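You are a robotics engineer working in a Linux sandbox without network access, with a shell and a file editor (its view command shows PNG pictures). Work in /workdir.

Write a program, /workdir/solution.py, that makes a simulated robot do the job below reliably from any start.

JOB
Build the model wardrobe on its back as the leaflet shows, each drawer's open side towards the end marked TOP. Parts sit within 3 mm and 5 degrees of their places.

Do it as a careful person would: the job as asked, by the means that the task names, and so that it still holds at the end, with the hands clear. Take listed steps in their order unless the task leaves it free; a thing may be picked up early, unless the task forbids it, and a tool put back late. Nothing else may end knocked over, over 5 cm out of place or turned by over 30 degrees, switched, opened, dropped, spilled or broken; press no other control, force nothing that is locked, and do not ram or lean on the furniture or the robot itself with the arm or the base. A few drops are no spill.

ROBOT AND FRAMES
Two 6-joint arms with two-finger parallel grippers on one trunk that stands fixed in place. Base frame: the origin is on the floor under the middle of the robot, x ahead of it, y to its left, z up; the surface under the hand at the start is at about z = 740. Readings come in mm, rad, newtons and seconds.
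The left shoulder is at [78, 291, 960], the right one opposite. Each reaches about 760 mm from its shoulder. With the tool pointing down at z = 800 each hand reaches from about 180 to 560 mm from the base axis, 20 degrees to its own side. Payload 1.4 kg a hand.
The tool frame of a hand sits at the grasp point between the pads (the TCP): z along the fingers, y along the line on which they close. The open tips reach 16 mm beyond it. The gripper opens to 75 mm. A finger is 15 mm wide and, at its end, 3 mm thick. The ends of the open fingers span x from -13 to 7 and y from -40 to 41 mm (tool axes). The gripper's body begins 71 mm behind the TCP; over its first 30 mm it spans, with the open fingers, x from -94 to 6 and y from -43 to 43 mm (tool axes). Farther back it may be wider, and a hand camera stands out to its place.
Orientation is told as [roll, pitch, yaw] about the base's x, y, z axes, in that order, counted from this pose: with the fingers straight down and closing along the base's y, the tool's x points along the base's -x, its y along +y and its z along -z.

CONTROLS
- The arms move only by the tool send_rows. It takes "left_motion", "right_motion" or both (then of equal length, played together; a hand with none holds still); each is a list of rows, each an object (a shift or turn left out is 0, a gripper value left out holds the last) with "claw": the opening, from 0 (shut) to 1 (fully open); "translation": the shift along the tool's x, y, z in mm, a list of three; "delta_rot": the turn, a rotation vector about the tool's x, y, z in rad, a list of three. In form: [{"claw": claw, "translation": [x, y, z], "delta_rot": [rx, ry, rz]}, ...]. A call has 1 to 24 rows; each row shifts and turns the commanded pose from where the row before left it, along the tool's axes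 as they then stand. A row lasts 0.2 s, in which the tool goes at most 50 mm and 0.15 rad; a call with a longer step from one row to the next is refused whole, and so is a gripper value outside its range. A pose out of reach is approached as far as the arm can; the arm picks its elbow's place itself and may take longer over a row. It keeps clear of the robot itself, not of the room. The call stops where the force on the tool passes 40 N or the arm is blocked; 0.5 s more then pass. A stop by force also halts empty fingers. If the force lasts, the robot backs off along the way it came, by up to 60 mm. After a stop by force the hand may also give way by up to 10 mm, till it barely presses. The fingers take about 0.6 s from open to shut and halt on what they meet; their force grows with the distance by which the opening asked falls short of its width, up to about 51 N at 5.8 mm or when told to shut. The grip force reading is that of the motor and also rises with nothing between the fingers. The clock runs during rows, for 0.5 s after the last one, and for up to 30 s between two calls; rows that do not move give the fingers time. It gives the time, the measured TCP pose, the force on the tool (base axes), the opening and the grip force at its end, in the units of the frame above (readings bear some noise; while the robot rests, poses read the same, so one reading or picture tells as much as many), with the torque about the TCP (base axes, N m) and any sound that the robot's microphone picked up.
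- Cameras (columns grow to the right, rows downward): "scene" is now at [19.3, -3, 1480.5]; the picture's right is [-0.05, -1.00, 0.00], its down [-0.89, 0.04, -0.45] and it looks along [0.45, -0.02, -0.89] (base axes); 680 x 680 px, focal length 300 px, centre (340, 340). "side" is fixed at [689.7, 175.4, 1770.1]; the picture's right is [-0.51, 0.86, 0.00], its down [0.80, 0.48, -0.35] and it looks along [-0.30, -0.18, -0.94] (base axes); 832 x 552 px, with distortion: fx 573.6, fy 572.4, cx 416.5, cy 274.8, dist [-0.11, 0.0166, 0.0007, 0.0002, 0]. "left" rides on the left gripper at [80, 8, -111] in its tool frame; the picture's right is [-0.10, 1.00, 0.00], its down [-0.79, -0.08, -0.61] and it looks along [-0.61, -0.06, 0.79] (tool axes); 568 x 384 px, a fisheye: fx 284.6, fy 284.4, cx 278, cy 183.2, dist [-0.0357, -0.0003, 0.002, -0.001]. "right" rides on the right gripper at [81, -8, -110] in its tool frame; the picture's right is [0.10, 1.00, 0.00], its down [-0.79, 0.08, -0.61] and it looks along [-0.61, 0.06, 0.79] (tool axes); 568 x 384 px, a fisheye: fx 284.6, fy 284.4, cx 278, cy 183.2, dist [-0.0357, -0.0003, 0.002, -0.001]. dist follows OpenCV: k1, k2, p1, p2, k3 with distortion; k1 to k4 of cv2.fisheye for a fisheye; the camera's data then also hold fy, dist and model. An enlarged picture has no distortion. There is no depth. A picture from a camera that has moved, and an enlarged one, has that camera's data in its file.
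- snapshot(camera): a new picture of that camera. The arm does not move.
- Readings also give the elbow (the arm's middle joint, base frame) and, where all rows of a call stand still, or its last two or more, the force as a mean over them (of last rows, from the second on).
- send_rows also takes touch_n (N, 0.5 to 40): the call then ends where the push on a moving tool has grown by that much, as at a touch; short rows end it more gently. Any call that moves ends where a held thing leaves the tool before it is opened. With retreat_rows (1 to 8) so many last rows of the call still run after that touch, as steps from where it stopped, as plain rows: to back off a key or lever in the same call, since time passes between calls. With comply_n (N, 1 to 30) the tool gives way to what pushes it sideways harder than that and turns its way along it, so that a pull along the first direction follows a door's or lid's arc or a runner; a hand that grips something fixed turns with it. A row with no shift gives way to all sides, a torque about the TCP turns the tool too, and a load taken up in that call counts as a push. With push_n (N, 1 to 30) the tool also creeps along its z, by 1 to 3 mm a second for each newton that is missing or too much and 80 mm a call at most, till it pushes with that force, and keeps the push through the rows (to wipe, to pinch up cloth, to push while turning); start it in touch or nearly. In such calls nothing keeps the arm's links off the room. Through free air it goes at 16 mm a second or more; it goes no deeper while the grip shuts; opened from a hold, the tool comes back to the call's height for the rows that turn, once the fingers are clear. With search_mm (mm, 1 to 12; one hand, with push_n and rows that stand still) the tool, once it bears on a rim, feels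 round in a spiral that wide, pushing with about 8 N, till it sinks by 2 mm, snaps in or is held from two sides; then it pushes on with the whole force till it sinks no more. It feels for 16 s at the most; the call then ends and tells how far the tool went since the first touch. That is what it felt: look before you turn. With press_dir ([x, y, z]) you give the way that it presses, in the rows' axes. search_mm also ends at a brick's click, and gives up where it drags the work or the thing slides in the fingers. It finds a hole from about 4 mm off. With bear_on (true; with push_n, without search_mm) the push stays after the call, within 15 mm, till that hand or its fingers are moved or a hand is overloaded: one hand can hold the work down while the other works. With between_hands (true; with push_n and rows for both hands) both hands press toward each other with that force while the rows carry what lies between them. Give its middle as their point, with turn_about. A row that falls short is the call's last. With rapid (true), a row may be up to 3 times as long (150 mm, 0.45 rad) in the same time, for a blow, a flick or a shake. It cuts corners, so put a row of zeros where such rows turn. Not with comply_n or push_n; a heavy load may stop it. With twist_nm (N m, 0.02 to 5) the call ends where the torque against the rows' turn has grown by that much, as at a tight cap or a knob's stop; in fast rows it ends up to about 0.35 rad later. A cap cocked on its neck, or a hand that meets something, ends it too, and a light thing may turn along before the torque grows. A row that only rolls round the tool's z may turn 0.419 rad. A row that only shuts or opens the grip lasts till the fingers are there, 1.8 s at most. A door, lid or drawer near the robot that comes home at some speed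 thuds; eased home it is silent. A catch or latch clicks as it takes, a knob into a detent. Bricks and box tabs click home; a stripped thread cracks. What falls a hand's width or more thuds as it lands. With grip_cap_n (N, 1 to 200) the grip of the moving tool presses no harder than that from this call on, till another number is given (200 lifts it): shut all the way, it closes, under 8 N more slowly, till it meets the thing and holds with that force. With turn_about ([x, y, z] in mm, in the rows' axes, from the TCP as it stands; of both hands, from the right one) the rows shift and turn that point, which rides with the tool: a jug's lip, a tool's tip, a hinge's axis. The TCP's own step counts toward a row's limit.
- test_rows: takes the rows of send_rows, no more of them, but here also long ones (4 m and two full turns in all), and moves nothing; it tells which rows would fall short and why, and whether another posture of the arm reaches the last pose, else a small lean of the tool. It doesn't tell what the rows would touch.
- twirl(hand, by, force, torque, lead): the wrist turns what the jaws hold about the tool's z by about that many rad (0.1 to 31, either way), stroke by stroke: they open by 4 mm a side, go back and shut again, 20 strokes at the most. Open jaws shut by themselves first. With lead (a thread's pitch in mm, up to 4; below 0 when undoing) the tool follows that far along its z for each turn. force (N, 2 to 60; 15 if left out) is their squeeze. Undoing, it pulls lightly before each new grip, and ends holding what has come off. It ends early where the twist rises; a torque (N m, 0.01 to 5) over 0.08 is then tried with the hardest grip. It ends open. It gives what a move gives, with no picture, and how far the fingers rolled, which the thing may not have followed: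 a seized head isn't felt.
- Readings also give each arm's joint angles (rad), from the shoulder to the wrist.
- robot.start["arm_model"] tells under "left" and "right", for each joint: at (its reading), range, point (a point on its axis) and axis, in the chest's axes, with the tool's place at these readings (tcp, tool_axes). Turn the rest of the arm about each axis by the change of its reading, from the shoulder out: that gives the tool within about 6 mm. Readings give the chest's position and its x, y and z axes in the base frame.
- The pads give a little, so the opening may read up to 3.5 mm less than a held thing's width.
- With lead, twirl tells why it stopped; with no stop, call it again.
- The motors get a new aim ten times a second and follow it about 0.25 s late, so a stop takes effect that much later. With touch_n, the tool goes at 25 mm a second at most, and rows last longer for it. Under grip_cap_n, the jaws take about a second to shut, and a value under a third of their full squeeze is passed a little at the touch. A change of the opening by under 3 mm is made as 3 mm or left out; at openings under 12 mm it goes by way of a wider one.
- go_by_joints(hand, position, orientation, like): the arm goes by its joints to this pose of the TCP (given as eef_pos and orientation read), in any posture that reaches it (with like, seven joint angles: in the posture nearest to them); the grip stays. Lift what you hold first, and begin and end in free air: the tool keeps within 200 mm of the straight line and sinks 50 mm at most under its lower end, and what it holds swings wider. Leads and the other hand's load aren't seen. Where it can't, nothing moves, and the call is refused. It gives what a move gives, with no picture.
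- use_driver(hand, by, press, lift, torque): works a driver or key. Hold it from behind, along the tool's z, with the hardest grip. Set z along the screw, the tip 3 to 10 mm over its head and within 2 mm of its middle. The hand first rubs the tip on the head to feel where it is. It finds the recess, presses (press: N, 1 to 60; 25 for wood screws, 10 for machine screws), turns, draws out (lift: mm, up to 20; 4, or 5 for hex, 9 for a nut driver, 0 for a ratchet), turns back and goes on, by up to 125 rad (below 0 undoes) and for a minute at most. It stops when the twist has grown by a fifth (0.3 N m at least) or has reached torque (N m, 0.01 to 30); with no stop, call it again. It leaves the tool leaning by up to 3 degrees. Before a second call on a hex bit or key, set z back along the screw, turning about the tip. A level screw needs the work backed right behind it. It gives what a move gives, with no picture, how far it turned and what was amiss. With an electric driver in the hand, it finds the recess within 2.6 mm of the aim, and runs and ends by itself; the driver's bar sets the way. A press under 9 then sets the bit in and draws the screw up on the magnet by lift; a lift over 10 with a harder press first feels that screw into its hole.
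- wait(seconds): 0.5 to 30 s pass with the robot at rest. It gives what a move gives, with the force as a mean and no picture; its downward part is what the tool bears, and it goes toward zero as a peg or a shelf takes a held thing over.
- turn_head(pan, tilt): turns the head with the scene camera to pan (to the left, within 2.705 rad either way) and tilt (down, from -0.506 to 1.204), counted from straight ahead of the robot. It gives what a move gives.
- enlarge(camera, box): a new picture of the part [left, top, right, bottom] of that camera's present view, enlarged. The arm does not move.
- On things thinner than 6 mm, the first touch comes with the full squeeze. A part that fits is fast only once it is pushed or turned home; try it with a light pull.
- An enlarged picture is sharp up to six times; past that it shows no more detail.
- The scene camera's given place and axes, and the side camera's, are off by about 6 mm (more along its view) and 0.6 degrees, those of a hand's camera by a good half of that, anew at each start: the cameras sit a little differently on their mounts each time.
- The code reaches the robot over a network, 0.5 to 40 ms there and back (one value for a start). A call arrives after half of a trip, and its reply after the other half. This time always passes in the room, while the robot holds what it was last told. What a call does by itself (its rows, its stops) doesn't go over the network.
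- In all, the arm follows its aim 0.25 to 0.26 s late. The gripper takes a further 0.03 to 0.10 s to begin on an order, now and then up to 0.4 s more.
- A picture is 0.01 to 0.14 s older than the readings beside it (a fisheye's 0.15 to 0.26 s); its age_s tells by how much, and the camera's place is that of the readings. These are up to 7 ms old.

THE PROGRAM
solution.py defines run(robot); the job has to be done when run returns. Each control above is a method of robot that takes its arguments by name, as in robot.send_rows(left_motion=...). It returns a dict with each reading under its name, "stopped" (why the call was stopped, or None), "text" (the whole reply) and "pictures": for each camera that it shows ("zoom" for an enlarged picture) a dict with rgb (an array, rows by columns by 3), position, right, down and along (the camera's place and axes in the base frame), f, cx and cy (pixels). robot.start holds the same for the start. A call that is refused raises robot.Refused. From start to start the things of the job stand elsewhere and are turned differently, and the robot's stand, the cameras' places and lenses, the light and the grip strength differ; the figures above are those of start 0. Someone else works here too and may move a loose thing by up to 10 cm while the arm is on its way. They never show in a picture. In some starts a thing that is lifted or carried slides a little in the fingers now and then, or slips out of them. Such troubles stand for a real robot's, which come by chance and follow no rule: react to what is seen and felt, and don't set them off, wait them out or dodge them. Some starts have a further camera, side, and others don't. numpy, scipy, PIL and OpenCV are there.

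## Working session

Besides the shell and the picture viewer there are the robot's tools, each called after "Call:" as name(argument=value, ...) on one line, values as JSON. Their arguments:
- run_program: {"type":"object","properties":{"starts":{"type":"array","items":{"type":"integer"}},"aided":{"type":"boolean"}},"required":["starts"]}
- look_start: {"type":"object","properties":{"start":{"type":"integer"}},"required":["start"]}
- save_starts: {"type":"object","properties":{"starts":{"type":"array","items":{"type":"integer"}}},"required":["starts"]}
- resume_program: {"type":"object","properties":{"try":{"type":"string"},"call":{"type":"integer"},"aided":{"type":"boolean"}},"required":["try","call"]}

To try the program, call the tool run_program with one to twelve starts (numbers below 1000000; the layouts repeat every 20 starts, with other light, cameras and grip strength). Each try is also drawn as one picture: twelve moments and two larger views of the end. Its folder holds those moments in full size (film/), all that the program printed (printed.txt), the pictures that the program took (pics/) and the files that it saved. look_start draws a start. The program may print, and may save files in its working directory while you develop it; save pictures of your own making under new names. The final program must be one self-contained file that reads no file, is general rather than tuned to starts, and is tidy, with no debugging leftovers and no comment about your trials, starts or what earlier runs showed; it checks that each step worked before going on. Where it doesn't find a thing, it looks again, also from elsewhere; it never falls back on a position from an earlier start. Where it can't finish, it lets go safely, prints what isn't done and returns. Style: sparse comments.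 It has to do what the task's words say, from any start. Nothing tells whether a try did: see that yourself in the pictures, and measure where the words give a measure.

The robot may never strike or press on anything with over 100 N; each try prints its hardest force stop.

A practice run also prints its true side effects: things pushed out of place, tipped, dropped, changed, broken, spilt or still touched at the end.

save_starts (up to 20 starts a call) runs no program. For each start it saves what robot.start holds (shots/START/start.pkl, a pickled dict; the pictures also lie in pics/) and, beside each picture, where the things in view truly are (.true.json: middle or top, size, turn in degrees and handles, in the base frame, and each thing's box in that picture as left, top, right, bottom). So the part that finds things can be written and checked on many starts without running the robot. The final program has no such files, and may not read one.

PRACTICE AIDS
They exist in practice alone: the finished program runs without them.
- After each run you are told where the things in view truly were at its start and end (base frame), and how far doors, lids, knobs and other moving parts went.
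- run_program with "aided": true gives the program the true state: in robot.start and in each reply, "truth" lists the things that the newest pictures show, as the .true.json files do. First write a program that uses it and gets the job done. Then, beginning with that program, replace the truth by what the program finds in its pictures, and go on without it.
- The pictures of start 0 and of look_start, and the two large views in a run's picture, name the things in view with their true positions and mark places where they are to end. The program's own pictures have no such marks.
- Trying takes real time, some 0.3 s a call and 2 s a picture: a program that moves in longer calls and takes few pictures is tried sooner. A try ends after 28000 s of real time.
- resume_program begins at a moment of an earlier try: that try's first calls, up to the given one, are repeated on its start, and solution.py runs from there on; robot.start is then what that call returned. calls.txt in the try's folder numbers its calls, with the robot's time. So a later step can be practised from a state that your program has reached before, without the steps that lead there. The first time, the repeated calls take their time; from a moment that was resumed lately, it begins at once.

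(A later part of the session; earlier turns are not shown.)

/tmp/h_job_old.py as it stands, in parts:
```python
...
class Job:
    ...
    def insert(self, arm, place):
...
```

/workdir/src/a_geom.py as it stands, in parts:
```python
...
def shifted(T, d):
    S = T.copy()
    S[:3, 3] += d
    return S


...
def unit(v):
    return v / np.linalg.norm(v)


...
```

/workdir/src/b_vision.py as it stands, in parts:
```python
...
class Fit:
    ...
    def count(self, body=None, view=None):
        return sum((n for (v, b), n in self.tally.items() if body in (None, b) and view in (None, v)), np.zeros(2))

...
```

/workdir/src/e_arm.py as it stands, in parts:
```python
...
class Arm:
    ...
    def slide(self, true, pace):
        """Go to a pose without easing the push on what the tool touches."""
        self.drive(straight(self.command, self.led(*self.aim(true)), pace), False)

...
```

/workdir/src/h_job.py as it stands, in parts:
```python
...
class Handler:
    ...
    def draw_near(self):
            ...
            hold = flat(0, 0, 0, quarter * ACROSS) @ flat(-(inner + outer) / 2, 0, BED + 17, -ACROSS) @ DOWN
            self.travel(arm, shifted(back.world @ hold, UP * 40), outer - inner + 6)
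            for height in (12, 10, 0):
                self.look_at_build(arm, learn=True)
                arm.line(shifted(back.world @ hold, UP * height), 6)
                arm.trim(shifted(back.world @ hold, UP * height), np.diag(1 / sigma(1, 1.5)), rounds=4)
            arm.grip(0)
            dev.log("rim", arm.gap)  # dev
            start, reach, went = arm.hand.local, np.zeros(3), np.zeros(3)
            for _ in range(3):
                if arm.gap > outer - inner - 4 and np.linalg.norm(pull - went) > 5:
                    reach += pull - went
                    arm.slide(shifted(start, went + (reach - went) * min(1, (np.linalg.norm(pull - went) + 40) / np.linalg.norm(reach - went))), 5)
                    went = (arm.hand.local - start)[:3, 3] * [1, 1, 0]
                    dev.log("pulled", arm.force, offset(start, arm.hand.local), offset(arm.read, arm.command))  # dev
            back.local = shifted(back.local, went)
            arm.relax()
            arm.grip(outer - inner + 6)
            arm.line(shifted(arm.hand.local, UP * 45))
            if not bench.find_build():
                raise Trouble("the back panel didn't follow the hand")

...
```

```bash
cd /workdir; cat src/b_vision.py; cat dev/devtools.py dev/lib.py
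```

```text
# ---------------------------------------------------------------- fitting models to pictures

def camera_pose(picture):
    T = np.eye(4)
    T[:3, :3] = Rotation.from_matrix(np.array([picture[k] for k in ("right", "down", "along")]).T).as_matrix()
    T[:3, 3] = picture["position"]
    return T


VIVID = np.float32(np.eye(3) + 0.9 * np.outer([1, -1, 0], [1, -1, 0]))


class View:
    """An undistorted picture, with reds set off from greens, and the frame of the camera that took it."""

    def __init__(self, picture, frame):
        self.picture, self.frame, self.f = picture, frame, picture["f"]
        self.centre = np.array([picture["cx"], picture["cy"]]) - 0.5
        self.rgb = cv2.GaussianBlur(cv2.transform(picture["rgb"].astype(np.float32), VIVID), (0, 0), 0.6)
        self.size = np.array(self.rgb.shape[1::-1])

    def project(self, points):
        P = apply(inv(self.frame.world), points)
        return self.centre + self.f * P[..., :2] / np.maximum(P[..., 2:], 1.0)

    def inside(self, uv, margin=4):
        return ((uv > margin) & (uv < self.size - 1 - margin)).all(-1)

    def colours(self, uv):
        uv = np.asarray(uv, np.float32)
        pairs = uv.reshape(-1, 2)
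        pad = np.pad(pairs, ((0, -len(pairs) % 256), (0, 0))).reshape(-1, 256, 2)
        out = cv2.remap(self.rgb, pad, None, cv2.INTER_LINEAR, borderMode=cv2.BORDER_REPLICATE)
        return out.reshape(-1, 3)[:len(pairs)].reshape(uv.shape[:-1] + (3,))

    def halved(self):
        small = cv2.resize(self.picture["rgb"], None, fx=0.5, fy=0.5, interpolation=cv2.INTER_AREA)
        cx, cy = (self.centre + 0.5) / 2
        return View({"rgb": small, "f": self.f / 2, "cx": cx, "cy": cy}, self.frame)

    def covered(self, bodies):
        mask = np.zeros(self.rgb.shape[:2], np.uint8)
        for body in bodies:
            for b in body.shape.boxes:
                corners = apply(body.world, list(itertools.product(*(b + [[-2.5], [2.5]]).T)))
                cv2.fillConvexPoly(mask, cv2.convexHull(np.clip(self.project(corners), -1e4, 1e4).astype(np.int32)), 1)
        return mask > 0


class Probes:
    """Points on the visible edges of some bodies, with the picture's contrast across each."""

    def __init__(self, view, wanted, bodies, reach):
        self.view, self.reach = view, int(reach)
        self.scatter(wanted, bodies)
        if len(self.local):
            self.scan()

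    def scatter(self, wanted, bodies):
        view, eye = self.view, self.view.frame.world[:3, 3]
        rows = [np.zeros((0, 12))]
        for k, body in enumerate(bodies):
            T = body.world
            edges, sharp = body.shape.outline(apply(inv(T), eye))
            if not len(edges):
                continue
            ends = view.project(apply(T, edges))
            seen = (ends.max(1) > 0).all(1) & (ends.min(1) < view.size).all(1)
            count = np.clip(np.linalg.norm(ends[:, 1] - ends[:, 0], axis=1) / 4, 1, 300).astype(int) * seen
            edge = np.repeat(np.arange(len(edges)), count)
            index = np.arange(len(edge)) - np.repeat(np.cumsum(count) - count, count)
            along = edges[edge, 1] - edges[edge, 0]
            local = edges[edge, 0] + along * ((index + 0.5) / count[edge])[:, None]
            use = (body in wanted) & sharp[edge] & ((index % 2 == 0) | (count[edge] < 12))
            along = along / np.linalg.norm(along, axis=1)[:, None]
            rows.append(np.c_[local, apply(T, local), along @ T[:3, :3].T, np.full(len(edge), k), edge + 1000 * k, use])
        rows = np.concatenate(rows)
        rows = rows[view.inside(view.project(rows[:, 3:6]))]
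        rows = rows[~hidden(eye, rows[:, 3:6], bodies)]
        uv = view.project(rows[:, 3:6])
        tangent = view.project(rows[:, 3:6] + 0.2 * rows[:, 6:9]) - uv
        tangent /= np.linalg.norm(tangent, axis=1)[:, None] + 1e-9
        normal = tangent[:, ::-1] * [-1, 1]
        keep = rows[:, 11] > 0
        pairs = cKDTree(uv).query_pairs(3.8, output_type="ndarray")
        for i, j in (pairs.T, pairs.T[::-1]):
            apart = np.abs(((uv[j] - uv[i]) * normal[i]).sum(1))
            keep[i[(rows[i, 10] != rows[j, 10]) & (apart > 0.5) & (np.abs((normal[i] * normal[j]).sum(1)) > 0.7)]] = False
        rows, self.uv, self.normal, self.tangent = rows[keep], uv[keep], normal[keep], tangent[keep]
        self.local, self.edge = rows[:, :3], rows[:, 10].astype(int)
        self.members = {bodies[int(k)]: np.flatnonzero(rows[:, 9] == k) for k in np.unique(rows[:, 9])}

    def scan(self):
        steps = np.arange(-self.reach - 2, self.reach + 3)
        line = self.uv[:, None] + steps[:, None] * self.normal[:, None]
        rgb = sum(self.view.colours(line + s * self.tangent[:, None]) for s in (-2.0, -0.7, 0.7, 2.0)) / 4
        slope = np.linalg.norm(rgb[:, 2:] - rgb[:, :-2], axis=2)
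        left, mid, right = slope[:, :-2], slope[:, 1:-1], slope[:, 2:]
        contrast = mid / (rgb[:, 2:-2].mean(2) + 40)
        peak = (mid >= left) & (mid > right) & (contrast > 0.03)
        self.peak = steps[2:-2] + np.clip(0.5 * (left - right) / np.minimum(left - 2 * mid + right, -1e-6), -0.5, 0.5)
        self.strength = peak * np.minimum((contrast - 0.02) / 0.1, 1.0)
        _, group, size = np.unique(self.edge, return_inverse=True, return_counts=True)
        self.crowd = size[group]

    def linearise(self, frames):
        """How far each probe now lies across its edge from where it was scanned, and the slopes of that."""
        points = np.zeros_like(self.local)
        for body, rows in self.members.items():
            points[rows] = apply(body.world, self.local[rows])
        T = self.view.frame.world
        P = apply(inv(T), points)
        shift = ((self.view.project(points) - self.uv) * self.normal).sum(1)
        pull = np.c_[self.normal, -(self.normal * P[:, :2]).sum(1) / P[:, 2]] * (self.view.f / P[:, 2:]) @ T[:3, :3].T
        J = np.zeros((len(points), 6 * len(frames)))
        for k, frame in enumerate(frames):
            sign = np.full(len(points), -float(frame in self.view.frame.chain()))
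            for body, rows in self.members.items():
                sign[rows] += frame in body.chain()
            if sign.any():
                W = frame.world
                g = pull @ W[:3, :3] * sign[:, None]
                J[:, 6 * k:6 * k + 6] = np.c_[g, np.cross(apply(inv(W), points), g)]
        return shift, J

    def match(self, shift, width):
        miss = self.peak - shift[:, None]
        worth = self.strength * np.exp(-0.5 * (miss / width) ** 2)
        best = worth.argmax(1)
        rows = np.arange(len(best))
        return miss[rows, best], worth[rows, best]


def nudge(frames, step):
    for k, frame in enumerate(frames):
        frame.local = frame.local @ pose(step[6 * k:6 * k + 3], step[6 * k + 3:6 * k + 6])


def search(views, wanted, bodies, spread, rng, reach=40):
    """Move the frames of spread, within about twice their deviations, to where the edges agree best."""
    frames, scale = list(spread), np.concatenate(list(spread.values()))
    slopes, tables = [], []
    for view in views:
        probes = Probes(view, wanted, bodies, reach)
        if len(probes.local):
            J = probes.linearise(frames)[1] * scale
            rows = np.flatnonzero(np.abs(J).max(1) > 0)
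            rows = rng.permutation(rows)[:400]
            slopes.append(J[rows])
            tables.append(probes.strength[rows] / np.sqrt(1 + probes.crowd[rows, None] / 12))
    if sum(map(len, slopes)) < 8:
        return
    J, table = np.float32(np.concatenate(slopes)), np.float32(np.concatenate(tables))
    total = table.max(1).sum() + 1e-6
    table = np.pad(table, ((0, 0), (1, 1)))
    base = np.arange(len(table)) * table.shape[1]
    swing = np.sqrt((J ** 2).sum(1).mean())
    values, axes = np.linalg.eigh(J.T @ J / len(J))
    crowd = np.r_[np.zeros((1, len(scale))), rng.normal(size=(2500, len(scale)))]
    for width in np.geomspace(np.clip(swing / 2.5, 1.5, 7), 1.0, 7):
        soft = np.zeros_like(table)
        for shift in range(-int(2.5 * width), int(2.5 * width) + 1):
            soft = np.maximum(soft, ndimage.shift(table, (0, shift), order=0) * np.exp(-0.5 * (shift / width) ** 2))
        soft[:, [0, -1]] = 0
        cells = np.clip(np.float32(crowd) @ J.T + (reach + 1.5), 0, table.shape[1] - 1).astype(int)
        score = soft.ravel()[cells + base].sum(1) / total - 0.002 * (crowd ** 2).sum(1)
        best = crowd[np.argsort(-score)[:60]]
        jump = axes * np.minimum(0.6, 0.7 * width / np.sqrt(np.maximum(values, 1e-9) * np.sum(values > width ** 2 / 4) + 1e-9))
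        crowd = np.r_[best, np.repeat(best, 16, 0) + rng.normal(size=(960, len(scale))) @ jump.T]
    nudge(frames, best[0] * scale)


class Fit:
    """Least squares on the edges, each frame of spread tied to its prior pose."""

    def __init__(self, views, wanted, bodies, spread, prior=None, widths=((3.0, 2.0, 1.4), (1.2, 0.8, 0.7))):
        self.views, self.frames = views, list(spread)
        frames = self.frames
        prior = {f: f.local.copy() for f in frames} | (prior or {})
        tie = 1 / np.concatenate(list(spread.values())) ** 2
        for stage in widths:
            self.probes = [p for p in (Probes(v, wanted, bodies, 3 * stage[0] + 2) for v in views) if len(p.local)]
            for width in np.repeat(stage, 2):
                H = np.diag(tie)
                g = -tie * np.concatenate([twist(inv(prior[f]) @ f.local) for f in frames])
                for probes in self.probes:
                    shift, J = probes.linearise(frames)
                    miss, worth = probes.match(shift, width)
                    weight = worth / (0.3 ** 2 + probes.crowd * 0.15 ** 2)
                    H += J.T @ (J * weight[:, None])
                    g += J.T @ (weight * miss)
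                nudge(frames, np.linalg.solve(H, g))
        self.tally = {}
        for probes in self.probes:
            miss, worth = probes.match(probes.linearise([])[0], 1.0)
            for body, rows in probes.members.items():
                self.tally[probes.view, body] = np.array([((np.abs(miss[rows]) < 1) & (worth[rows] > 0.1)).sum(), len(rows)])

    def count(self, body=None, view=None):
        return sum((n for (v, b), n in self.tally.items() if body in (None, b) and view in (None, v)), np.zeros(2))

    def tried(self, body):
        return self.count(body)[1]

    def support(self, body=None, view=None):
        """The share of probes that found their edge, and how many did."""
        found, tried = self.count(body, view)
        return found / max(tried, 1), found

    def worth(self):
        found, tried = self.count()
        return 2 * found - tried


def edge_field(rgb, free):
    """Edge strength, by the cosine and sine of twice the edge's angle from the first axis."""
    gx, gy = (cv2.Sobel(rgb, -1, *d, scale=1 / 8) for d in ((0, 1), (1, 0)))
    power = (gx * gx + gy * gy).sum(2) + 1e-6
    weight = np.clip(np.sqrt(power) / (rgb.mean(2) + 40) / 0.04 - 0.2, 0, 1) / power * free
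    return np.dstack([(gy * gy - gx * gx).sum(2) * weight, -2 * (gx * gy).sum(2) * weight])


class Survey:
    """Pictures laid onto level planes over a region, to find things of known outline beside the known ones."""

    def __init__(self, views, region, known, cell):
        self.views, self.origin, self.cell = views, np.array(region[::2], float), cell
        self.masks = [view.covered(known) for view in views]
        steps = [np.arange(lo + cell / 4, hi, cell / 2) for lo, hi in (region[:2], region[2:])]
        self.grid = np.stack(np.meshgrid(*[s[:len(s) // 2 * 2] for s in steps], indexing="ij"), -1)
        self.cells = np.array(self.grid.shape[:2]) // 2

    def plane(self, z):
        points = np.dstack([self.grid, np.full(self.grid.shape[:2], z)])
        rgb = np.zeros(points.shape, np.float32)
        seen, free = np.zeros((2,) + points.shape[:2], bool)
        for view, mask in zip(self.views, self.masks):
            uv = view.project(points)
            fresh = view.inside(uv) & ~seen
            if fresh.any():
                rgb[fresh] = view.colours(uv[fresh])
                free[fresh] = ~mask[tuple(uv[fresh].astype(int).T[::-1])]
                seen |= fresh
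        return cv2.GaussianBlur(cv2.resize(edge_field(rgb, free), self.cells[::-1], interpolation=cv2.INTER_AREA), (0, 0), 0.6)

    @staticmethod
    def template(bodies):
        """Points and directions of the level edges that show from above, height by height."""
        rows = []
        for body in bodies:
            edges, sharp = body.shape.outline(apply(inv(body.world), 1e5 * UP))
            for a, b in apply(body.world, edges[sharp]):
                if abs(a[2] - b[2]) < 1:
                    s = np.arange(0.75, np.linalg.norm(b - a), 1.5)[:, None] / np.linalg.norm(b - a)
                    rows.append(np.c_[a + s * (b - a), np.full(len(s), np.arctan2(*(b - a)[1::-1]))])
        rows = np.concatenate(rows)
        for body, rise in itertools.product(bodies, (1.0, 5.0, 20.0)):
            rows = rows[box_distance(apply(inv(body.world), rows[:, :3] + rise * UP), body.shape.boxes) > 0.1]
        levels, level = np.unique(rows[:, 2].round(), return_inverse=True)
        return [(z, rows[level == k]) for k, z in enumerate(levels) if (level == k).mean() > 0.1]

    def spot(self, root, bodies, count, yaws):
        """The likeliest poses of root, on which the bodies hang, at its present height and tilt."""
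        kept = root.local
        root.local = lying = moved(kept, -np.r_[kept[:2, 3], 0, 0, 0, heading(kept)])
        levels = self.template(bodies)
        root.local = kept
        radius = max(np.linalg.norm(rows[:, :2], axis=1).max() for _, rows in levels)
        size = [cv2.getOptimalDFTSize(int(n + radius / self.cell)) for n in self.cells]
        spectra = [cv2.dft(np.pad(self.plane(z), [(0, s - n) for s, n in zip(size, self.cells)] + [(0, 0)]))
                   for z, _ in levels]
        found = []
        for yaw in np.arange(*yaws, min(1.7 * self.cell / radius, 0.1)):
            total = 0
            for spectrum, (_, rows) in zip(spectra, levels):
                cells = np.round(apply(flat(0, 0, 0, yaw), rows[:, :3])[:, :2] / self.cell).astype(int) % size
                kernel = np.zeros_like(spectrum)
                np.add.at(kernel, tuple(cells.T), np.c_[np.cos(2 * (rows[:, 3] + yaw)), np.sin(2 * (rows[:, 3] + yaw))])
                total = total + cv2.mulSpectrums(spectrum, cv2.dft(kernel), 0, conjB=True)
            score = cv2.idft(total)[:self.cells[0], :self.cells[1], 0].copy()
            peaks = np.argwhere((score == cv2.dilate(score, np.ones((7, 7)))) & (score > 0.3 * score.max()))
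            for cell in peaks[np.argsort(-score[tuple(peaks.T)])[:count]]:
                found.append((score[tuple(cell)], *(self.origin + (cell + 0.5) * self.cell), yaw))
        best = []
        for _, x, y, yaw in sorted(found, reverse=True):
            if len(best) < count and all(np.hypot(x - a, y - b) > 8 or abs(wrap(yaw - c)) > 0.3 for a, b, c in best):
< truncated lines 289-298 >
...d, new = (cv2.GaussianBlur(view.rgb, (0, 0), 0.8) + 25 for view in (before, after))
        ratio = np.log(np.maximum(new, 1) / np.maximum(old, 1))
        ratio -= np.median(ratio, axis=(0, 1))
        change = np.hypot(ratio.mean(2) / 0.22, np.ptp(ratio, axis=2) / 0.09)
        self.change = np.float32(np.clip(3 * (change - 1), -1, 1) * ~after.covered(unsure))
        counts = np.clip(half // 8, 1, 8).astype(int)
        steps = [(2 * np.arange(n) + 1) / n - 1 for n in counts]
        edges, faces = [], []
        for a, (b, c) in zip(range(3), ((1, 2), (0, 2), (0, 1))):
            for signs, s in itertools.product(itertools.product((-1, 1), repeat=2), steps[a] if half[a] > 8 else ()):
                edges.append([np.insert(np.array(signs, float), a, s) * half, np.eye(3)[a], np.insert(signs, a, 0)])
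            area = np.eye(3)[a] * 4 * half[b] * half[c] / counts[b] / counts[c]
            for sign, *at in itertools.product((-1, 1), steps[b], steps[c]):
                faces.append([np.insert(at, a, sign) * half, sign * area])
        self.edges, self.faces = np.float32(edges).transpose(1, 0, 2), np.float32(faces).transpose(1, 0, 2)
        self.corners = np.array(list(itertools.product(*zip(-half, half))))

    def seen_from(self, view, centres, turns, image, blur):
        """In batches: the rows, their poses in the camera's frame, and a lookup in the blurred image."""
        eye = view.frame.world
        width = max(blur * view.f / np.linalg.norm(centres.mean(0) - eye[:3, 3]), 0.8)
        image = cv2.GaussianBlur(image, (0, 0), width)
        if image.ndim == 3:
            image /= np.maximum(np.linalg.norm(image, axis=2, keepdims=True), 0.8 / width)
        image = cv2.copyMakeBorder(image, 1, 1, 1, 1, cv2.BORDER_CONSTANT)

        def lookup(P):
            uv = np.clip(P[..., :2] / np.maximum(P[..., 2:], 1) * view.f + view.centre + 1.5, 0, view.size + 1).astype(int)
            return image[uv[..., 1], uv[..., 0]]

        for rows in np.array_split(np.arange(len(centres)), len(centres) // 4000 + 1):
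            yield rows, np.float32(turns[rows].transpose(0, 2, 1) @ eye[:3, :3]), np.float32(apply(inv(eye), centres[rows])), lookup

    def score(self, views, centres, turns, blur):
        total = np.zeros(len(centres))
        points, areas = self.faces
        for rows, R, t, lookup in self.seen_from(self.after, centres, turns, self.change, blur / 2):
            area = np.maximum(-(areas @ R @ t[:, :, None])[..., 0], 0) / np.linalg.norm(t, axis=1)[:, None]
            cover = (lookup(points @ R + t[:, None]) * area).sum(1)
            total[rows] = cover * (0.4 / area.sum(1) + 0.8 * self.half.min() / (4 * self.half.prod()))
        points, along, sides = self.edges
        for view in views:
            for rows, R, t, lookup in self.seen_from(view, centres, turns, edge_field(view.rgb, True), blur):
                shown = (-(R @ t[:, :, None]).transpose(0, 2, 1) * sides > self.half).any(2)
                P, D = points @ R + t[:, None], along @ R
                du, dv = np.moveaxis(D[..., :2] - P[..., :2] / np.maximum(P[..., 2:], 1) * D[..., 2:], 2, 0)
                agree = (lookup(P) * np.dstack([dv * dv - du * du, 2 * du * dv])).sum(2) / (du * du + dv * dv + 1e-6)
                total[rows] += (np.maximum(agree, -0.2) * shown).sum(1) / np.maximum(shown.sum(1), 1)
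        return total

    def guesses(self, floor, count):
        """Random poses where the picture has changed: most are low and lie on a broad face, many of them tilted."""
        rng, half, eye = self.rng, self.half, self.after.frame.world
        lying = np.array([pose(r=r)[:3, :3] for r in ((0, np.pi / 2, 0), (np.pi / 2, 0, 0), (0, 0, 0))])
        lying = lying[rng.choice(3, count, p=half ** -0.7 / (half ** -0.7).sum())]
        tilt = rng.normal(size=(count, 3)) * np.minimum(40 / half.max() * np.sqrt(half / half.max()), 0.5)
        turns = Rotation.from_rotvec(rng.uniform(0, 2 * np.pi, (count, 1)) * UP).as_matrix() @ lying
        turns = turns @ Rotation.from_rotvec(tilt * (rng.random((count, 1)) < 0.6)).as_matrix()
        odds = np.maximum(cv2.blur(self.change, (9, 9)) + 0.5, 1e-6).ravel().astype(float) ** 2
        v, u = np.unravel_index(rng.choice(len(odds), count, p=odds / odds.sum()), self.change.shape)
        rays = np.c_[(np.c_[u, v] - self.after.centre) / self.after.f, np.ones(count)] @ eye[:3, :3].T
        height = floor + np.abs(turns[:, 2]) @ half + 85 * rng.random(count) ** 3
        return eye[:3, 3] + rays * ((height - eye[2, 3]) / rays[:, 2])[:, None], turns

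    def spot(self, views, floor, count):
        """The likeliest poses of the block's middle above a floor."""
        rng, half = self.rng, self.half
        centres, turns = self.guesses(floor, 40000)
        for blur in (6, 5, 4, 3.2, 2.5, 2, 1.5, 1.2, 1, 0.8, 0.6, 0):
            above = centres[:, 2] - np.abs(turns[:, 2]) @ half - floor
            order = np.argsort(np.maximum(-2 - above, 0) / 20 + above / 1000 - self.score(views, centres, turns, blur))[:3000]
            if blur:
                marks = np.c_[centres[order], np.abs(turns[order]) @ half, turns[order, 0, 0] * turns[order, 1, 0] * half[0]]
                first = np.sort(np.unique((marks / (2 * blur + 3)).round(), axis=0, return_index=True)[1])
                best = np.repeat(order[first[:int(60 * blur)]], int(80 / blur))
                scale = rng.random((len(best), 1)) * (np.diff(best, prepend=-1) == 0)[:, None] * 1.6 * blur
                ray = centres[best] - self.after.frame.world[:3, 3]
                shift = rng.normal(size=ray.shape) + ray / np.linalg.norm(ray, axis=1)[:, None] * rng.normal(0, 2, scale.shape)
                swing = rng.normal(size=ray.shape) / np.hypot(np.roll(half, 1), np.roll(half, 2))
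                centres, turns = centres[best] + shift * scale, turns[best] @ Rotation.from_rotvec(swing * scale).as_matrix()
        found = []
        for k in order:
            T = pose(centres[k], Rotation.from_matrix(turns[k]).as_rotvec())
            if len(found) < count and all(cKDTree(apply(S, self.corners)).query(apply(T, self.corners))[0].max() > 8 for S in found):
                found.append(T)
        return found


import os, pickle, time
np.set_printoptions(suppress=True, precision=2, linewidth=220, legacy="1.25")
class Dev:
    def __init__(s): s.f=None; s.n=0; s.t0=time.time(); s.calls=0; s.save=True; s.zooms=0; s.miss=np.zeros(6); s.opts={}
    def log(s,*a):
        if s.f is None: s.f=open('log.txt','a',buffering=1)
        print('%4d %4.0f %3.0f'%(s.calls,time.time()-s.t0,time.process_time()),*[round(float(x),2) if isinstance(x,(float,np.floating)) else np.round(x,2) if isinstance(x,tuple) else x for x in a],file=s.f)
    def draw(s,view,fit):
        im=view.picture['rgb'][:,:,::-1].copy()
        for p in fit.probes:
            if p.view is view:
                shift=p.linearise([])[0]; miss,worth=p.match(shift,1.0)
                for uv,m,w in zip(p.uv+shift[:,None]*p.normal,miss,worth):
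                    cv2.circle(im,tuple(np.round(uv*16).astype(int)),14,(0,255,0) if abs(m)<1 and w>0.1 else (0,0,255),-1,cv2.LINE_AA,4)
        return cv2.resize(im,(im.shape[1]*680//im.shape[0],680))
    def before(s,bench,arm,points,suspects,learn):
        s.held=arm.held.local if arm.held else None
        if s.save: s.dump((bench,arm,points,suspects,learn,s.zooms),'st%04d.pkl'%(s.calls+2),True)
    def moved(s,arm,target):
        s.miss=offset(target,arm.read)*[1,1,1,57.3,57.3,57.3]
    def observed(s,bench,arm,fit,top,own,guess):
        d=offset(guess,arm.hand.local)*[1,1,1,57.3,57.3,57.3]
        s.log('   obs top %.2f/%d own %.2f/%d'%(*fit.support(view=top),*fit.support(view=own)),'held %.2f/%d'%fit.support(arm.held) if arm.held else '','dh',d.round(1),(twist(inv(s.held)@arm.held.local)*[1,1,1,57.3,57.3,57.3]).round(1) if arm.held else '','motor',s.miss.round(1))
        if s.save: cv2.imwrite('o%04d.jpg'%s.calls,np.hstack([s.draw(top,fit),s.draw(own,fit)]),[cv2.IMWRITE_JPEG_QUALITY,80])
    def shown(s,fit,view,k=''):
        if s.save: cv2.imwrite('i%04d%s.jpg'%(s.calls,k),s.draw(view,fit),[cv2.IMWRITE_JPEG_QUALITY,80])
    def dump(s,what,path,light=False):
        class P(pickle.Pickler):
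            def persistent_id(_,o):
                if isinstance(o,Counted): return 'robot'
                if light and isinstance(o,View): return 'robot'
                if isinstance(o,Freedom):
                    for k,v in globals().items():
                        if o is v and k.isupper(): return k
                if isinstance(o,Shape):
                    for k,v in SHAPES.items():
                        if v is o: return 'S'+k
                if isinstance(o,type) and globals().get(o.__name__) is o and o.__module__==Dev.__module__: return o.__name__
        with open(path,'wb') as f: P(f).dump(what)
    def checkpoint(s,job,tag):
        s.dump(job,'ck%04d.pkl'%s.calls); s.log('CHECKPOINT',tag)
    def load(s,path,robot):
        class U(pickle.Unpickler):
            def persistent_load(_,k): return robot if k=='robot' else globals()[k] if k in globals() else SHAPES[k[1:]]
        job=U(open(path,'rb')).load()
        return job
dev=Dev()
class Counted:
    def __init__(s,robot): s._r=robot; s.start=robot.start; s.Refused=robot.Refused
    def __getattr__(s,k):
        f=getattr(s._r,k)
        def call(**kw):
            dev.calls+=1; dev.zooms+=k=='enlarge'; r=f(**kw); s.last=r
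            if r.get('stopped'): dev.log('STOPPED',r['stopped'])
            snd=[l for l in r.get('text','').split('\n') if 'sound' in l.lower() or 'hear' in l.lower()]
            if snd: dev.log('SOUND',snd)
            return r
        return call
_run=run
def run(robot):
    import traceback,json
    import resource,signal
    def late(*a): print('WATCHDOG'); dev.log('WATCHDOG',''.join(traceback.format_stack()[-6:])); os._exit(0)
    signal.signal(signal.SIGALRM,late); signal.alarm(json.load(open('/workdir/dev/cfg.json')).get('limit',3000))
    resource.setrlimit(resource.RLIMIT_DATA,(int(1.0e9),)*2)
    robot=Counted(robot); cfg=json.load(open('/workdir/dev/cfg.json')); dev.opts=cfg
    try:
        if cfg.get('resume') and robot.start['time']>1:
            dev.calls=int(cfg['resume'][-8:-4]); job=dev.load(cfg['resume'],robot); job.build(); job.finish()
        else: _run(robot)
    except BaseException as e:
        dev.log(traceback.format_exc()); print('CRASH',repr(e)[:300])
    dev.log('END rss',resource.getrusage(0).ru_maxrss//1000)
import json,glob,sys,pickle,time
import numpy as np,cv2
np.set_printoptions(suppress=True,precision=2,linewidth=200)
for _f in sorted(glob.glob('/workdir/src/*.py')): exec(compile(open(_f).read(),_f,'exec'))
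def loadpic(f):
    c=json.load(open(f.replace('.png','.json'))); c['rgb']=cv2.imread(f)[:,:,::-1].copy()
    for k in('position','right','down','along'): c[k]=np.array(c[k])
    return c
def overlay(view,wanted,bodies,scale=1):
    im=cv2.resize(np.clip(view.rgb,0,255).astype(np.uint8)[:,:,::-1],None,fx=scale,fy=scale,interpolation=cv2.INTER_CUBIC).copy()
    p=Probes(view,wanted,bodies,4)
    if len(p.local):
        miss,worth=p.match(np.zeros(len(p.local)),1.0)
        for uv,m,w in zip(p.uv,miss,worth):
            c=(0,255,0) if abs(m)<1 and w>0.1 else (0,0,255)
            cv2.circle(im,tuple(np.round(((uv+0.5)*scale-0.5)*16).astype(int)),16,c,-1,cv2.LINE_AA,4)
    return im
def montage(ims,cols,path,size=None):
    size=size or max(max(i.shape[:2]) for i in ims); rows=-(-len(ims)//cols)
    W=np.zeros((rows*size,cols*size,3),np.uint8)
    for i,im in enumerate(ims):
        k=size/max(im.shape[:2]); im=cv2.resize(im,None,fx=k,fy=k,interpolation=cv2.INTER_AREA)
        W[(i//cols)*size:(i//cols)*size+im.shape[0],(i%cols)*size:(i%cols)*size+im.shape[1]]=im
    cv2.imwrite(path,W)
def plot(series,path,cols=2,w=700,h=220):
    """series: list of (title,[y or (x,y) arrays])"""
    rows=-(-len(series)//cols); W=np.full((rows*h,cols*w,3),255,np.uint8); C=[(200,0,0),(0,150,0),(0,0,220),(0,140,200),(150,0,150),(100,100,100)]
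    for i,(title,ys) in enumerate(series):
        ys=[(np.array(y[0],float),np.array(y[1],float)) if isinstance(y,tuple) else (np.arange(len(y)),np.array(y,float)) for y in ys]
        x0,x1=min(np.nanmin(x) for x,y in ys),max(np.nanmax(x) for x,y in ys); y0,y1=min(np.nanmin(y) for x,y in ys),max(np.nanmax(y) for x,y in ys)
        ox,oy=(i%cols)*w,(i//cols)*h
        cv2.rectangle(W,(ox+50,oy+18),(ox+w-8,oy+h-16),(180,180,180))
        for k,(x,y) in enumerate(ys):
            ok=np.isfinite(y); P=np.c_[ox+50+(x[ok]-x0)/(x1-x0+1e-9)*(w-58),oy+h-16-(y[ok]-y0)/(y1-y0+1e-9)*(h-34)].astype(np.int32)
            cv2.polylines(W,[P],False,C[k%6],1,cv2.LINE_AA)
            for p in P: cv2.circle(W,tuple(p),2,C[k%6],-1)
        for t,p in((title,(ox+55,oy+13)),(f'{y1:.3g}',(ox+2,oy+26)),(f'{y0:.3g}',(ox+2,oy+h-16)),(f'{x0:.3g}',(ox+50,oy+h-3)),(f'{x1:.3g}',(ox+w-45,oy+h-3))): cv2.putText(W,t,p,0,0.42,(0,0,0),1,cv2.LINE_AA)
    cv2.imwrite(path,W)
class _Dev:
    def __getattr__(s,k): return lambda *a,**kw: None
dev=_Dev()
def loadst(path,robot=None):
    class U(pickle.Unpickler):
        def persistent_load(_,k): return robot if k=='robot' else globals()[k] if k in globals() else SHAPES[k[1:]]
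    return U(open(path,'rb')).load()
def scatter(panels,path,cols=3,w=460,h=300,grid=5):
    rows=-(-len(panels)//cols); W=np.full((rows*h,cols*w,3),255,np.uint8); C=[(200,0,0),(0,150,0),(0,0,220),(0,140,200),(150,0,150),(100,100,100),(200,200,0),(0,0,0)]
    for i,(t,x,y,c,xl,yl) in enumerate(panels):
        ox,oy=(i%cols)*w,(i//cols)*h; X=lambda v:int(ox+10+(v-xl[0])/(xl[1]-xl[0])*(w-20)); Y=lambda v:int(oy+h-10-(v-yl[0])/(yl[1]-yl[0])*(h-20))
        for g in np.arange(-40,40)*grid:
            if yl[0]<=g<=yl[1]: cv2.line(W,(X(xl[0]),Y(g)),(X(xl[1]),Y(g)),(220,220,220) if g else (0,0,0))
        if xl[0]<0<xl[1]: cv2.line(W,(X(0),Y(yl[0])),(X(0),Y(yl[1])),(0,0,0))
        for a,b,k in zip(np.clip(x,*xl),np.clip(y,*yl),c): cv2.circle(W,(X(a),Y(b)),2,C[int(k)%8],-1)
        cv2.putText(W,f'{t} x{xl} y{yl}',(ox+12,oy+20),0,0.45,(0,0,0))
    cv2.imwrite(path,W)
class Replay:
    """A robot that hands out the saved pictures of a run from call n on."""
    def __init__(s,run,n): s.run,s.n=run,n
    def enlarge(s,**kw):
        f=sorted(glob.glob(s.run+'/pics/*_zoom.png'),key=lambda f:int(f.split('/')[-1].split('_')[0]))[s.n]; s.n+=1
        return {'pictures':{'zoom':loadpic(f)}}
def replay(run,n,off=0):
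    """Redo the observation that ended with call n; gives bench, arm, views, fit."""
    robot=Replay(run,0); bench,arm,points,suspects,learn,robot.n=loadst('%s/st%04d.pkl'%(run,n),robot)
    def overhead(points):
        pic=robot.enlarge()['pictures']['zoom']; bench.head.local=camera_pose(pic); return View(pic,bench.eye)
    bench.overhead=overhead
    fit=bench.observe(arm,points,suspects,learn)
    return bench,arm,[p.view for p in fit.probes],fit
```

```bash
cd /workdir; cat src/a_geom.py src/d_kin.py; cat dev/rum1.py
```

```text
import collections
import contextlib
import functools
import itertools

import cv2
import numpy as np
from scipy import ndimage
from scipy.spatial import cKDTree
from scipy.spatial.transform import Rotation

DEG = np.pi / 180
UP = np.array([0.0, 0.0, 1.0])


# ---------------------------------------------------------------- poses

def pose(t=(0, 0, 0), r=(0, 0, 0)):
    T = np.eye(4)
    T[:3, :3] = cv2.Rodrigues(np.array(r, float))[0]
    T[:3, 3] = t
    return T


def flat(x, y, z, yaw=0.0):
    return pose((x, y, z), (0, 0, yaw))


def inv(T):
    S = np.eye(4)
    S[:3, :3] = T[:3, :3].T
    S[:3, 3] = -T[:3, :3].T @ T[:3, 3]
    return S


def apply(T, P):
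    return np.asarray(P, float) @ T[:3, :3].T + T[:3, 3]


def rotvec(R):
    return Rotation.from_matrix(R[:3, :3]).as_rotvec()


def twist(T):
    return np.r_[T[:3, 3], rotvec(T)]


def heading(T):
    return np.arctan2(T[1, 0], T[0, 0])


def wrap(a):
    return (a + np.pi) % (2 * np.pi) - np.pi


def shifted(T, d):
    S = T.copy()
    S[:3, 3] += d
    return S


def offset(A, B):
    """The shift and the turn, in base axes, that take pose A to pose B."""
    return np.r_[B[:3, 3] - A[:3, 3], rotvec(B[:3, :3] @ A[:3, :3].T)]


def moved(T, d):
    S = pose(T[:3, 3] + d[:3], d[3:])
    S[:3, :3] = S[:3, :3] @ T[:3, :3]
    return S


def blend(A, B, s):
    T = A @ pose(r=rotvec(inv(A) @ B) * s)
    T[:3, 3] = A[:3, 3] + s * (B[:3, 3] - A[:3, 3])
    return T


def unit(v):
    return v / np.linalg.norm(v)


def sigma(t, r):
    """Six standard deviations from millimetres and degrees."""
    return np.r_[np.broadcast_to(t, 3), np.broadcast_to(r, 3) * DEG].astype(float)


# ---------------------------------------------------------------- shapes

def box(x0, x1, y0, y1, z0, z1):
    return np.sort([[x0, y0, z0], [x1, y1, z1]], axis=0).astype(float)


def runs_of(flags):
    step = np.diff(np.r_[0, flags.astype(int), 0])
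    return zip(np.flatnonzero(step > 0), np.flatnonzero(step < 0))


class Shape:
    """Boxes less holes, with the edges that a camera can see on them."""

    def __init__(self, solids, holes=(), drawn=True):
        self.boxes = np.array(solids)
        self.hull = np.array([self.boxes[:, 0].min(0), self.boxes[:, 1].max(0)])
        self.edges = np.zeros((0, 2, 3))
        self.sharp = np.zeros(0, bool)
        if drawn:
            self.carve(list(solids), list(holes))

    def carve(self, solids, holes):
        corners = np.clip(np.concatenate(solids + holes), *self.hull)
        grid = [np.unique(corners[:, a].round(3)) for a in range(3)]
        mid = np.stack(np.meshgrid(*[(g[1:] + g[:-1]) / 2 for g in grid], indexing="ij"), -1)
        full = np.zeros(mid.shape[:3], bool)
        for k, b in enumerate(solids + holes):
            full[((mid > b[0]) & (mid < b[1])).all(-1)] = k < len(solids)
        edges, sharp = [], []
        for a in range(3):
            b, c = [k for k in range(3) if k != a]
            cells = np.pad(np.moveaxis(full, a, 2), ((1, 1), (1, 1), (0, 0))).astype(int)
            count = cells[1:, 1:] + cells[1:, :-1] + cells[:-1, 1:] + cells[:-1, :-1]
            for j, k, n in itertools.product(range(len(grid[b])), range(len(grid[c])), (1, 3)):
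                for span in runs_of(count[j, k] == n):
                    e = np.zeros((2, 3))
                    e[:, a], e[:, b], e[:, c] = grid[a][list(span)], grid[b][j], grid[c][k]
                    edges.append(e)
                    sharp.append(n == 1)
        self.edges, self.sharp = np.array(edges), np.array(sharp)
        boxes, left = [], full.copy()
        while left.any():
            lo = np.argwhere(left)[0]
            hi = lo + 1
            for a in range(3):
                while hi[a] < full.shape[a] and full[tuple(map(slice, lo, hi + np.eye(3, dtype=int)[a]))].all():
                    hi[a] += 1
            left[tuple(map(slice, lo, hi))] = False
            boxes.append([[grid[a][i[a]] for a in range(3)] for i in (lo, hi)])
        self.boxes = np.array(boxes)

    def outline(self, eye):
        return self.edges, self.sharp


class Rod(Shape):
    """A round bar along x whose lowest line lies at z = 0."""

    def __init__(self, length, radius):
        core = 0.68 * radius
        super().__init__([box(0.4 - length / 2, length / 2 - 0.4, -core, core, radius - core, radius + core)], drawn=False)
        self.hull = box(-length / 2, length / 2, -radius, radius, 0, 2 * radius)
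        self.half, self.radius = length / 2, radius

    def outline(self, eye):
        facing = np.arctan2(eye[2] - self.radius, eye[1])

        def point(x, angle):
            return [x, self.radius * np.cos(facing + angle), self.radius * (1 + np.sin(facing + angle))]

        rim = np.arccos(self.radius / np.hypot(eye[1], eye[2] - self.radius))
        edges = [[point(-self.half, a), point(self.half, a)] for a in (-rim, rim)]
        for x in (-self.half, self.half):
            for a in (0, np.pi) if eye[0] / x > 1 else (0,):
                edges.append([point(x, a - 0.45), point(x, a + 0.45)])
        return np.array(edges), np.ones(len(edges), bool)


class Lines(Shape):
    """Edges that hide nothing."""

    def __init__(self, edges):
        self.edges, self.sharp = np.array(edges, float), np.ones(len(edges), bool)
        self.hull, self.boxes = np.zeros((2, 3)), np.zeros((0, 2, 3))


class Frame:
    """A pose that hangs on a parent frame; with a shape it is a body."""

    def __init__(self, local, parent=None, shape=None, name=""):
        self.local, self.parent, self.shape, self.name = local, parent, shape, name

    @property
    def world(self):
        return self.local if self.parent is None else self.parent.world @ self.local

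    def chain(self):
        return [self] + (self.parent.chain() if self.parent else [])

    def put(self, world):
        self.local = world if self.parent is None else inv(self.parent.world) @ world

    def hang_on(self, parent):
        world = self.world
        self.parent = parent
        self.put(world)


def crosses(boxes, origin, rays):
    """Which segments from origin along rays pass through which boxes."""
    slope = (1 / np.where(np.abs(rays) < 1e-6, 1e-6, rays)).astype(np.float32)
    near, far = np.float32(0), np.float32(1)
    for a in range(3):
        t0 = np.outer(slope[:, a], np.float32(boxes[:, 0, a] - origin[a]))
        t1 = np.outer(slope[:, a], np.float32(boxes[:, 1, a] - origin[a]))
        near = np.maximum(near, np.minimum(t0, t1))
        far = np.minimum(far, np.maximum(t0, t1))
    return near < far


def hidden(eye, points, bodies):
    rays = points - eye
    rays = rays * (1 - 0.35 / np.linalg.norm(rays, axis=1))[:, None]
    out = np.zeros(len(points), bool)
    for body in bodies:
        back = inv(body.world)
        origin, local = apply(back, eye), rays @ back[:3, :3].T
        near = np.flatnonzero(crosses(body.shape.hull[None], origin, local)[:, 0] & ~out)
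        if len(near):
            apart = ((origin < body.shape.boxes[:, 0]) | (origin > body.shape.boxes[:, 1])).any(1)
            out[near] = crosses(body.shape.boxes[apart], origin, local[near]).any(1)
    return out


def skin(boxes, pitch):
    """Points about pitch apart on the faces of boxes."""
    points = []
    for lo, hi in boxes:
        grid = np.stack(np.meshgrid(*[np.linspace(a, b, int((b - a) / pitch) + 2) for a, b in zip(lo, hi)]), -1)
        points.append(grid[((grid == lo) | (grid == hi)).any(-1)])
    return np.concatenate(points)


def box_distance(points, boxes):
    out = np.maximum(boxes[None, :, 0] - points[:, None], points[:, None] - boxes[None, :, 1])
    return (np.linalg.norm(np.maximum(out, 0), axis=2) + np.minimum(out.max(2), 0)).min(1)


def clearance(points, margins, bodies, limit=10.0):
    """How far the points stay from the bodies beyond their margins, up to limit."""
    for body in bodies:
        local = apply(inv(body.world), points)
        near = box_distance(local, body.shape.hull[None]) - margins < limit
        if near.any():
            limit = min(limit, (box_distance(local[near], body.shape.boxes) - margins[near]).min())
    return limit


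# ---------------------------------------------------------------- arms

DOWN = np.diag([-1.0, 1.0, -1.0, 1.0])
JOINTS = [0, 1, 3, 4, 5, 6]


def tool_pose(reading, side):
    T = np.eye(4)
    T[:3, :3] = Rotation.from_euler("xyz", reading[side + "_orientation"]).as_matrix()
    T[:3, 3] = reading[side + "_eef_pos"]
    return T @ DOWN


class Linkage:
    """Closed-form kinematics. Its angles are: swing, shoulder, elbow, wrist pitch, wrist side and roll."""

    def __init__(self, start, side):
        model = start["arm_model"][side]
        point = np.array(model["point"])[JOINTS] + start["chest position"]
        axis = np.array(model["axis"])[JOINTS]
        tool = np.eye(4)
        tool[:3, :3] = Rotation.from_matrix(np.array(model["tool_axes"]).T).as_matrix()
        tool[:3, 3] = np.array(model["tcp"]) + start["chest position"]
        wrist = point[5] + axis[5] * ((point[4] - point[5]) @ axis[5])
        self.base = np.r_[point[0, :2], point[1, 2]]
        self.step = np.linalg.norm(point[1] - self.base)
        self.upper, self.fore, self.drop = np.linalg.norm(np.diff([*point[1:4], wrist], axis=0), axis=1)
        self.wrist = apply(inv(tool), wrist)
        at = self.angles(tool)
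        sign = np.sign(np.sum(self.jacobian(at)[3:].T * axis, axis=1))
        span = np.array(model["range"])[JOINTS] - np.array(model["at"])[JOINTS, None]
        self.limits = np.sort(at[:, None] + sign[:, None] * span, axis=1)
        self.limits[2, 0] = 0.0

    def angles(self, T):
        """The joint angles of a tool pose; an elbow angle below 0 tells how far it is out of reach."""
        w = T[:3, :3] @ self.wrist + T[:3, 3] - self.base
        swing = np.arctan2(w[1], w[0])
        c, s = np.cos(swing), np.sin(swing)
        M = np.array([[c, s, 0], [-s, c, 0], [0, 0, 1]]) @ T[:3, :3] @ DOWN[:3, :3]
        pitch, side, roll = np.arctan2(M[0, 2], M[2, 2]), -np.arcsin(M[1, 2]), np.arctan2(M[1, 0], M[1, 1])
        r = np.hypot(w[0], w[1]) - self.step + self.drop * np.sin(pitch)
        h = w[2] + self.drop * np.cos(pitch)
        bend = (r * r + h * h - self.upper ** 2 - self.fore ** 2) / (2 * self.upper * self.fore)
        elbow = np.arccos(max(bend, -1)) if bend < 1 else 1 - bend
        shoulder = -np.arctan2(h, r) - np.arctan2(self.fore * np.sin(elbow), self.upper + self.fore * np.cos(elbow))
        return np.array([swing, shoulder, elbow, pitch - shoulder - elbow, side, roll])

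    def frames(self, q):
        out = [flat(*self.base, q[0])]
        for reach, turn in (((self.step, 0, 0), (0, q[1], 0)), ((self.upper, 0, 0), (0, q[2], 0)),
                            ((self.fore, 0, 0), (0, q[3], 0)), ((0, 0, -self.drop), (q[4], 0, 0)),
                            ((0, 0, 0), (0, 0, q[5]))):
            out.append(out[-1] @ pose(reach, turn))
        return out + [out[-1] @ DOWN @ pose(-self.wrist)]

    def tool(self, q):
        return self.frames(q)[-1]

    def jacobian(self, q):
        *joints, tool = self.frames(q)
        axes = np.array([F[:3, k] for F, k in zip(joints, (2, 1, 1, 1, 0, 2))])
        return np.r_[np.cross(axes, [tool[:3, 3] - F[:3, 3] for F in joints]).T, axes.T]

    def room(self, T):
        """How many radians the tightest joint has left at a pose."""
        q = self.angles(T)
        left = np.minimum(q - self.limits[:, 0], self.limits[:, 1] - q)
        left[2] -= 0.3
        return left.min()
import sys; sys.path.insert(0,'/workdir/dev')
from lib import *
run='/workdir/runs/016_start0'
job=loadst(run+'/ck0127.pkl'); bench=job.bench
fs=sorted(glob.glob(run+'/pics/*_zoom.png'),key=lambda f:int(f.split('/')[-1].split('_')[0]))
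calls=[int(l.split()[0]) for l in open(run+'/calls.txt') if 'enlarge' in l]
pic=loadpic(fs[calls.index(129)]); bench.head.local=camera_pose(pic); v=View(pic,bench.eye)
b=View(loadpic(fs[calls.index(6)]),bench.eye)
part=bench.missing[0]; half=np.diff(part.shape.hull,axis=0)[0]/2
t=time.time(); R=Rummage(b,v,[Frame(part.home[1],part.home[0],part.shape)],half,bench.rng); out=R.spot([v],TABLE,5); print(time.time()-t)
im=v.picture['rgb'][:,:,::-1].copy()
for k,T in enumerate(out):
    print(T[:3,3],T[:3,0],T[:3,1],R.score([v],T[None,:3,3],T[None,:3,:3],0.6))
    for uv in v.project(apply(T,R.edges[0])): cv2.circle(im,tuple(uv.round().astype(int)),2,[(0,255,0),(0,0,255),(255,0,0),(0,255,255),(255,0,255)][k],-1) if k<3 else 0
cv2.imwrite('/tmp/a.png',cv2.resize(np.hstack([im,np.repeat((R.change*127+128).astype(np.uint8)[:,:,None],3,2)]),None,fx=.7,fy=.7,interpolation=cv2.INTER_AREA))
```

```bash
cd /workdir; python3 - <<'E'
import re
s=open('src/h_job.py').read()
old=s[s.index("            start, reach, went = arm.hand.local"):s.index("                    went = (arm.hand.local - start)")]
new='''            start, went = arm.hand.local, np.zeros(3)
            for lead in (0, 14, 28):
                if arm.gap > outer - inner - 4 and np.linalg.norm(pull - went) > 6:
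                    arm.slide(shifted(start, pull + lead * unit(pull - went)), 5)
'''
s=s.replace(old,new); open('src/h_job.py','w').write(s)
E
cat > dev/face1.py <<'E'
import sys; sys.path.insert(0,'/workdir/dev')
from lib import *
import lib
class D(lib._Dev):
    def log(s,*a): print(*a)
lib.dev=D()
run='/workdir/runs/016_start1'
print(open(run+'/log.txt').read().count('facing'))
for l in open(run+'/log.txt'):
    if 'facing' in l or 'PLAN drawer' in l: print(l[:150].rstrip())
print([f[-10:] for f in sorted(glob.glob(run+'/st1[123]*.pkl'))][:200])
E
OMP_NUM_THREADS=1 timeout 100 python3 dev/face1.py
```

```text
31
  10   39  21 facing 49.0 0.92 0
  10   47  25 facing 61.0 0.8 3.14
  10   55  30 facing 19.0 0.11 0
 157  264  49 PLAN drawer side right 1.62 [-2.55  0.   56.87] [ 0.17  0.   -0.98] [0. 1. 0.]
1094 1666 172 PLAN drawer right 1.32 [ 2.55 -0.   77.67] [-0.17  0.   -0.98] [-0. -1.  0.]
1115 1692 175 facing 15.0 1.0 3.14
1119 1698 176 facing 11.0 1.09 3.14
1123 1705 177 facing 11.0 0.91 3.14
1133 1723 179 facing 16.0 0.25 3.14
1138 1733 180 facing 16.0 0.56 0
1143 1743 181 facing 20.0 0.45 3.14
1153 1761 183 facing 16.0 -0.06 3.14
1158 1772 185 facing 13.0 0.92 0
1163 1781 186 facing 18.0 0.28 3.14
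1173 1799 188 facing 15.0 0.87 3.14
1178 1809 189 facing 11.0 0.82 0
1183 1818 190 facing 19.0 0.53 3.14
1193 1836 192 facing 21.0 0.14 3.14
1209 1862 195 PLAN drawer right 1.32 [ 2.55 -0.   77.67] [-0.17  0.   -0.98] [-0. -1.  0.]
1267 1944 204 PLAN drawer right 0.59 [ 2.55 -0.   77.67] [-0.17  0.   -0.98] [-0. -1.  0.]
1287 1970 207 facing 15.0 0.33 3.14
1291 1976 208 facing 11.0 -0.09 3.14
1295 1983 209 facing 10.0 0.7 3.14
1305 2000 211 facing 13.0 0.0 3.14
1309 2006 212 facing 11.0 0.18 3.14
1313 2013 213 facing 12.0 0.58 3.14
1323 2030 216 facing 15.0 0.13 3.14
1327 2036 217 facing 10.0 0.1 3.14
1331 2043 218 facing 11.0 0.18 3.14
1341 2060 220 facing 12.0 0.25 3.14
1345 2068 221 facing 12.0 -0.25 3.14
1349 2074 222 facing 10.0 0.4 3.14
1359 2092 224 facing 15.0 0.0 3.14
1363 2098 225 facing 12.0 0.33 3.14
1367 2105 227 facing 18.0 0.11 3.14
['st1101.pkl', 'st1104.pkl', 'st1110.pkl', 'st1114.pkl', 'st1118.pkl', 'st1122.pkl', 'st1132.pkl', 'st1137.pkl', 'st1142.pkl', 'st1152.pkl', 'st1157.pkl', 'st1162.pkl', 'st1172.pkl', 'st1177.pkl', 'st1182.pkl', 'st1192.pkl', 'st1197.pkl', 'st1200.pkl', 'st1203.pkl', 'st1206.pkl', 'st1213.pkl', 'st1216.pkl', 'st1219.pkl', 'st1225.pkl', 'st1229.pkl', 'st1233.pkl', 'st1236.pkl', 'st1240.pkl', 'st1243.pkl', 'st1251.pkl', 'st1254.pkl', 'st1257.pkl', 'st1260.pkl', 'st1264.pkl', 'st1271.pkl', 'st1274.pkl', 'st1277.pkl', 'st1283.pkl', 'st1286.pkl', 'st1290.pkl', 'st1294.pkl', 'st1304.pkl', 'st1308.pkl', 'st1312.pkl', 'st1322.pkl', 'st1326.pkl', 'st1330.pkl', 'st1340.pkl', 'st1344.pkl', 'st1348.pkl', 'st1358.pkl', 'st1362.pkl', 'st1366.pkl', 'st1381.pkl']
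```

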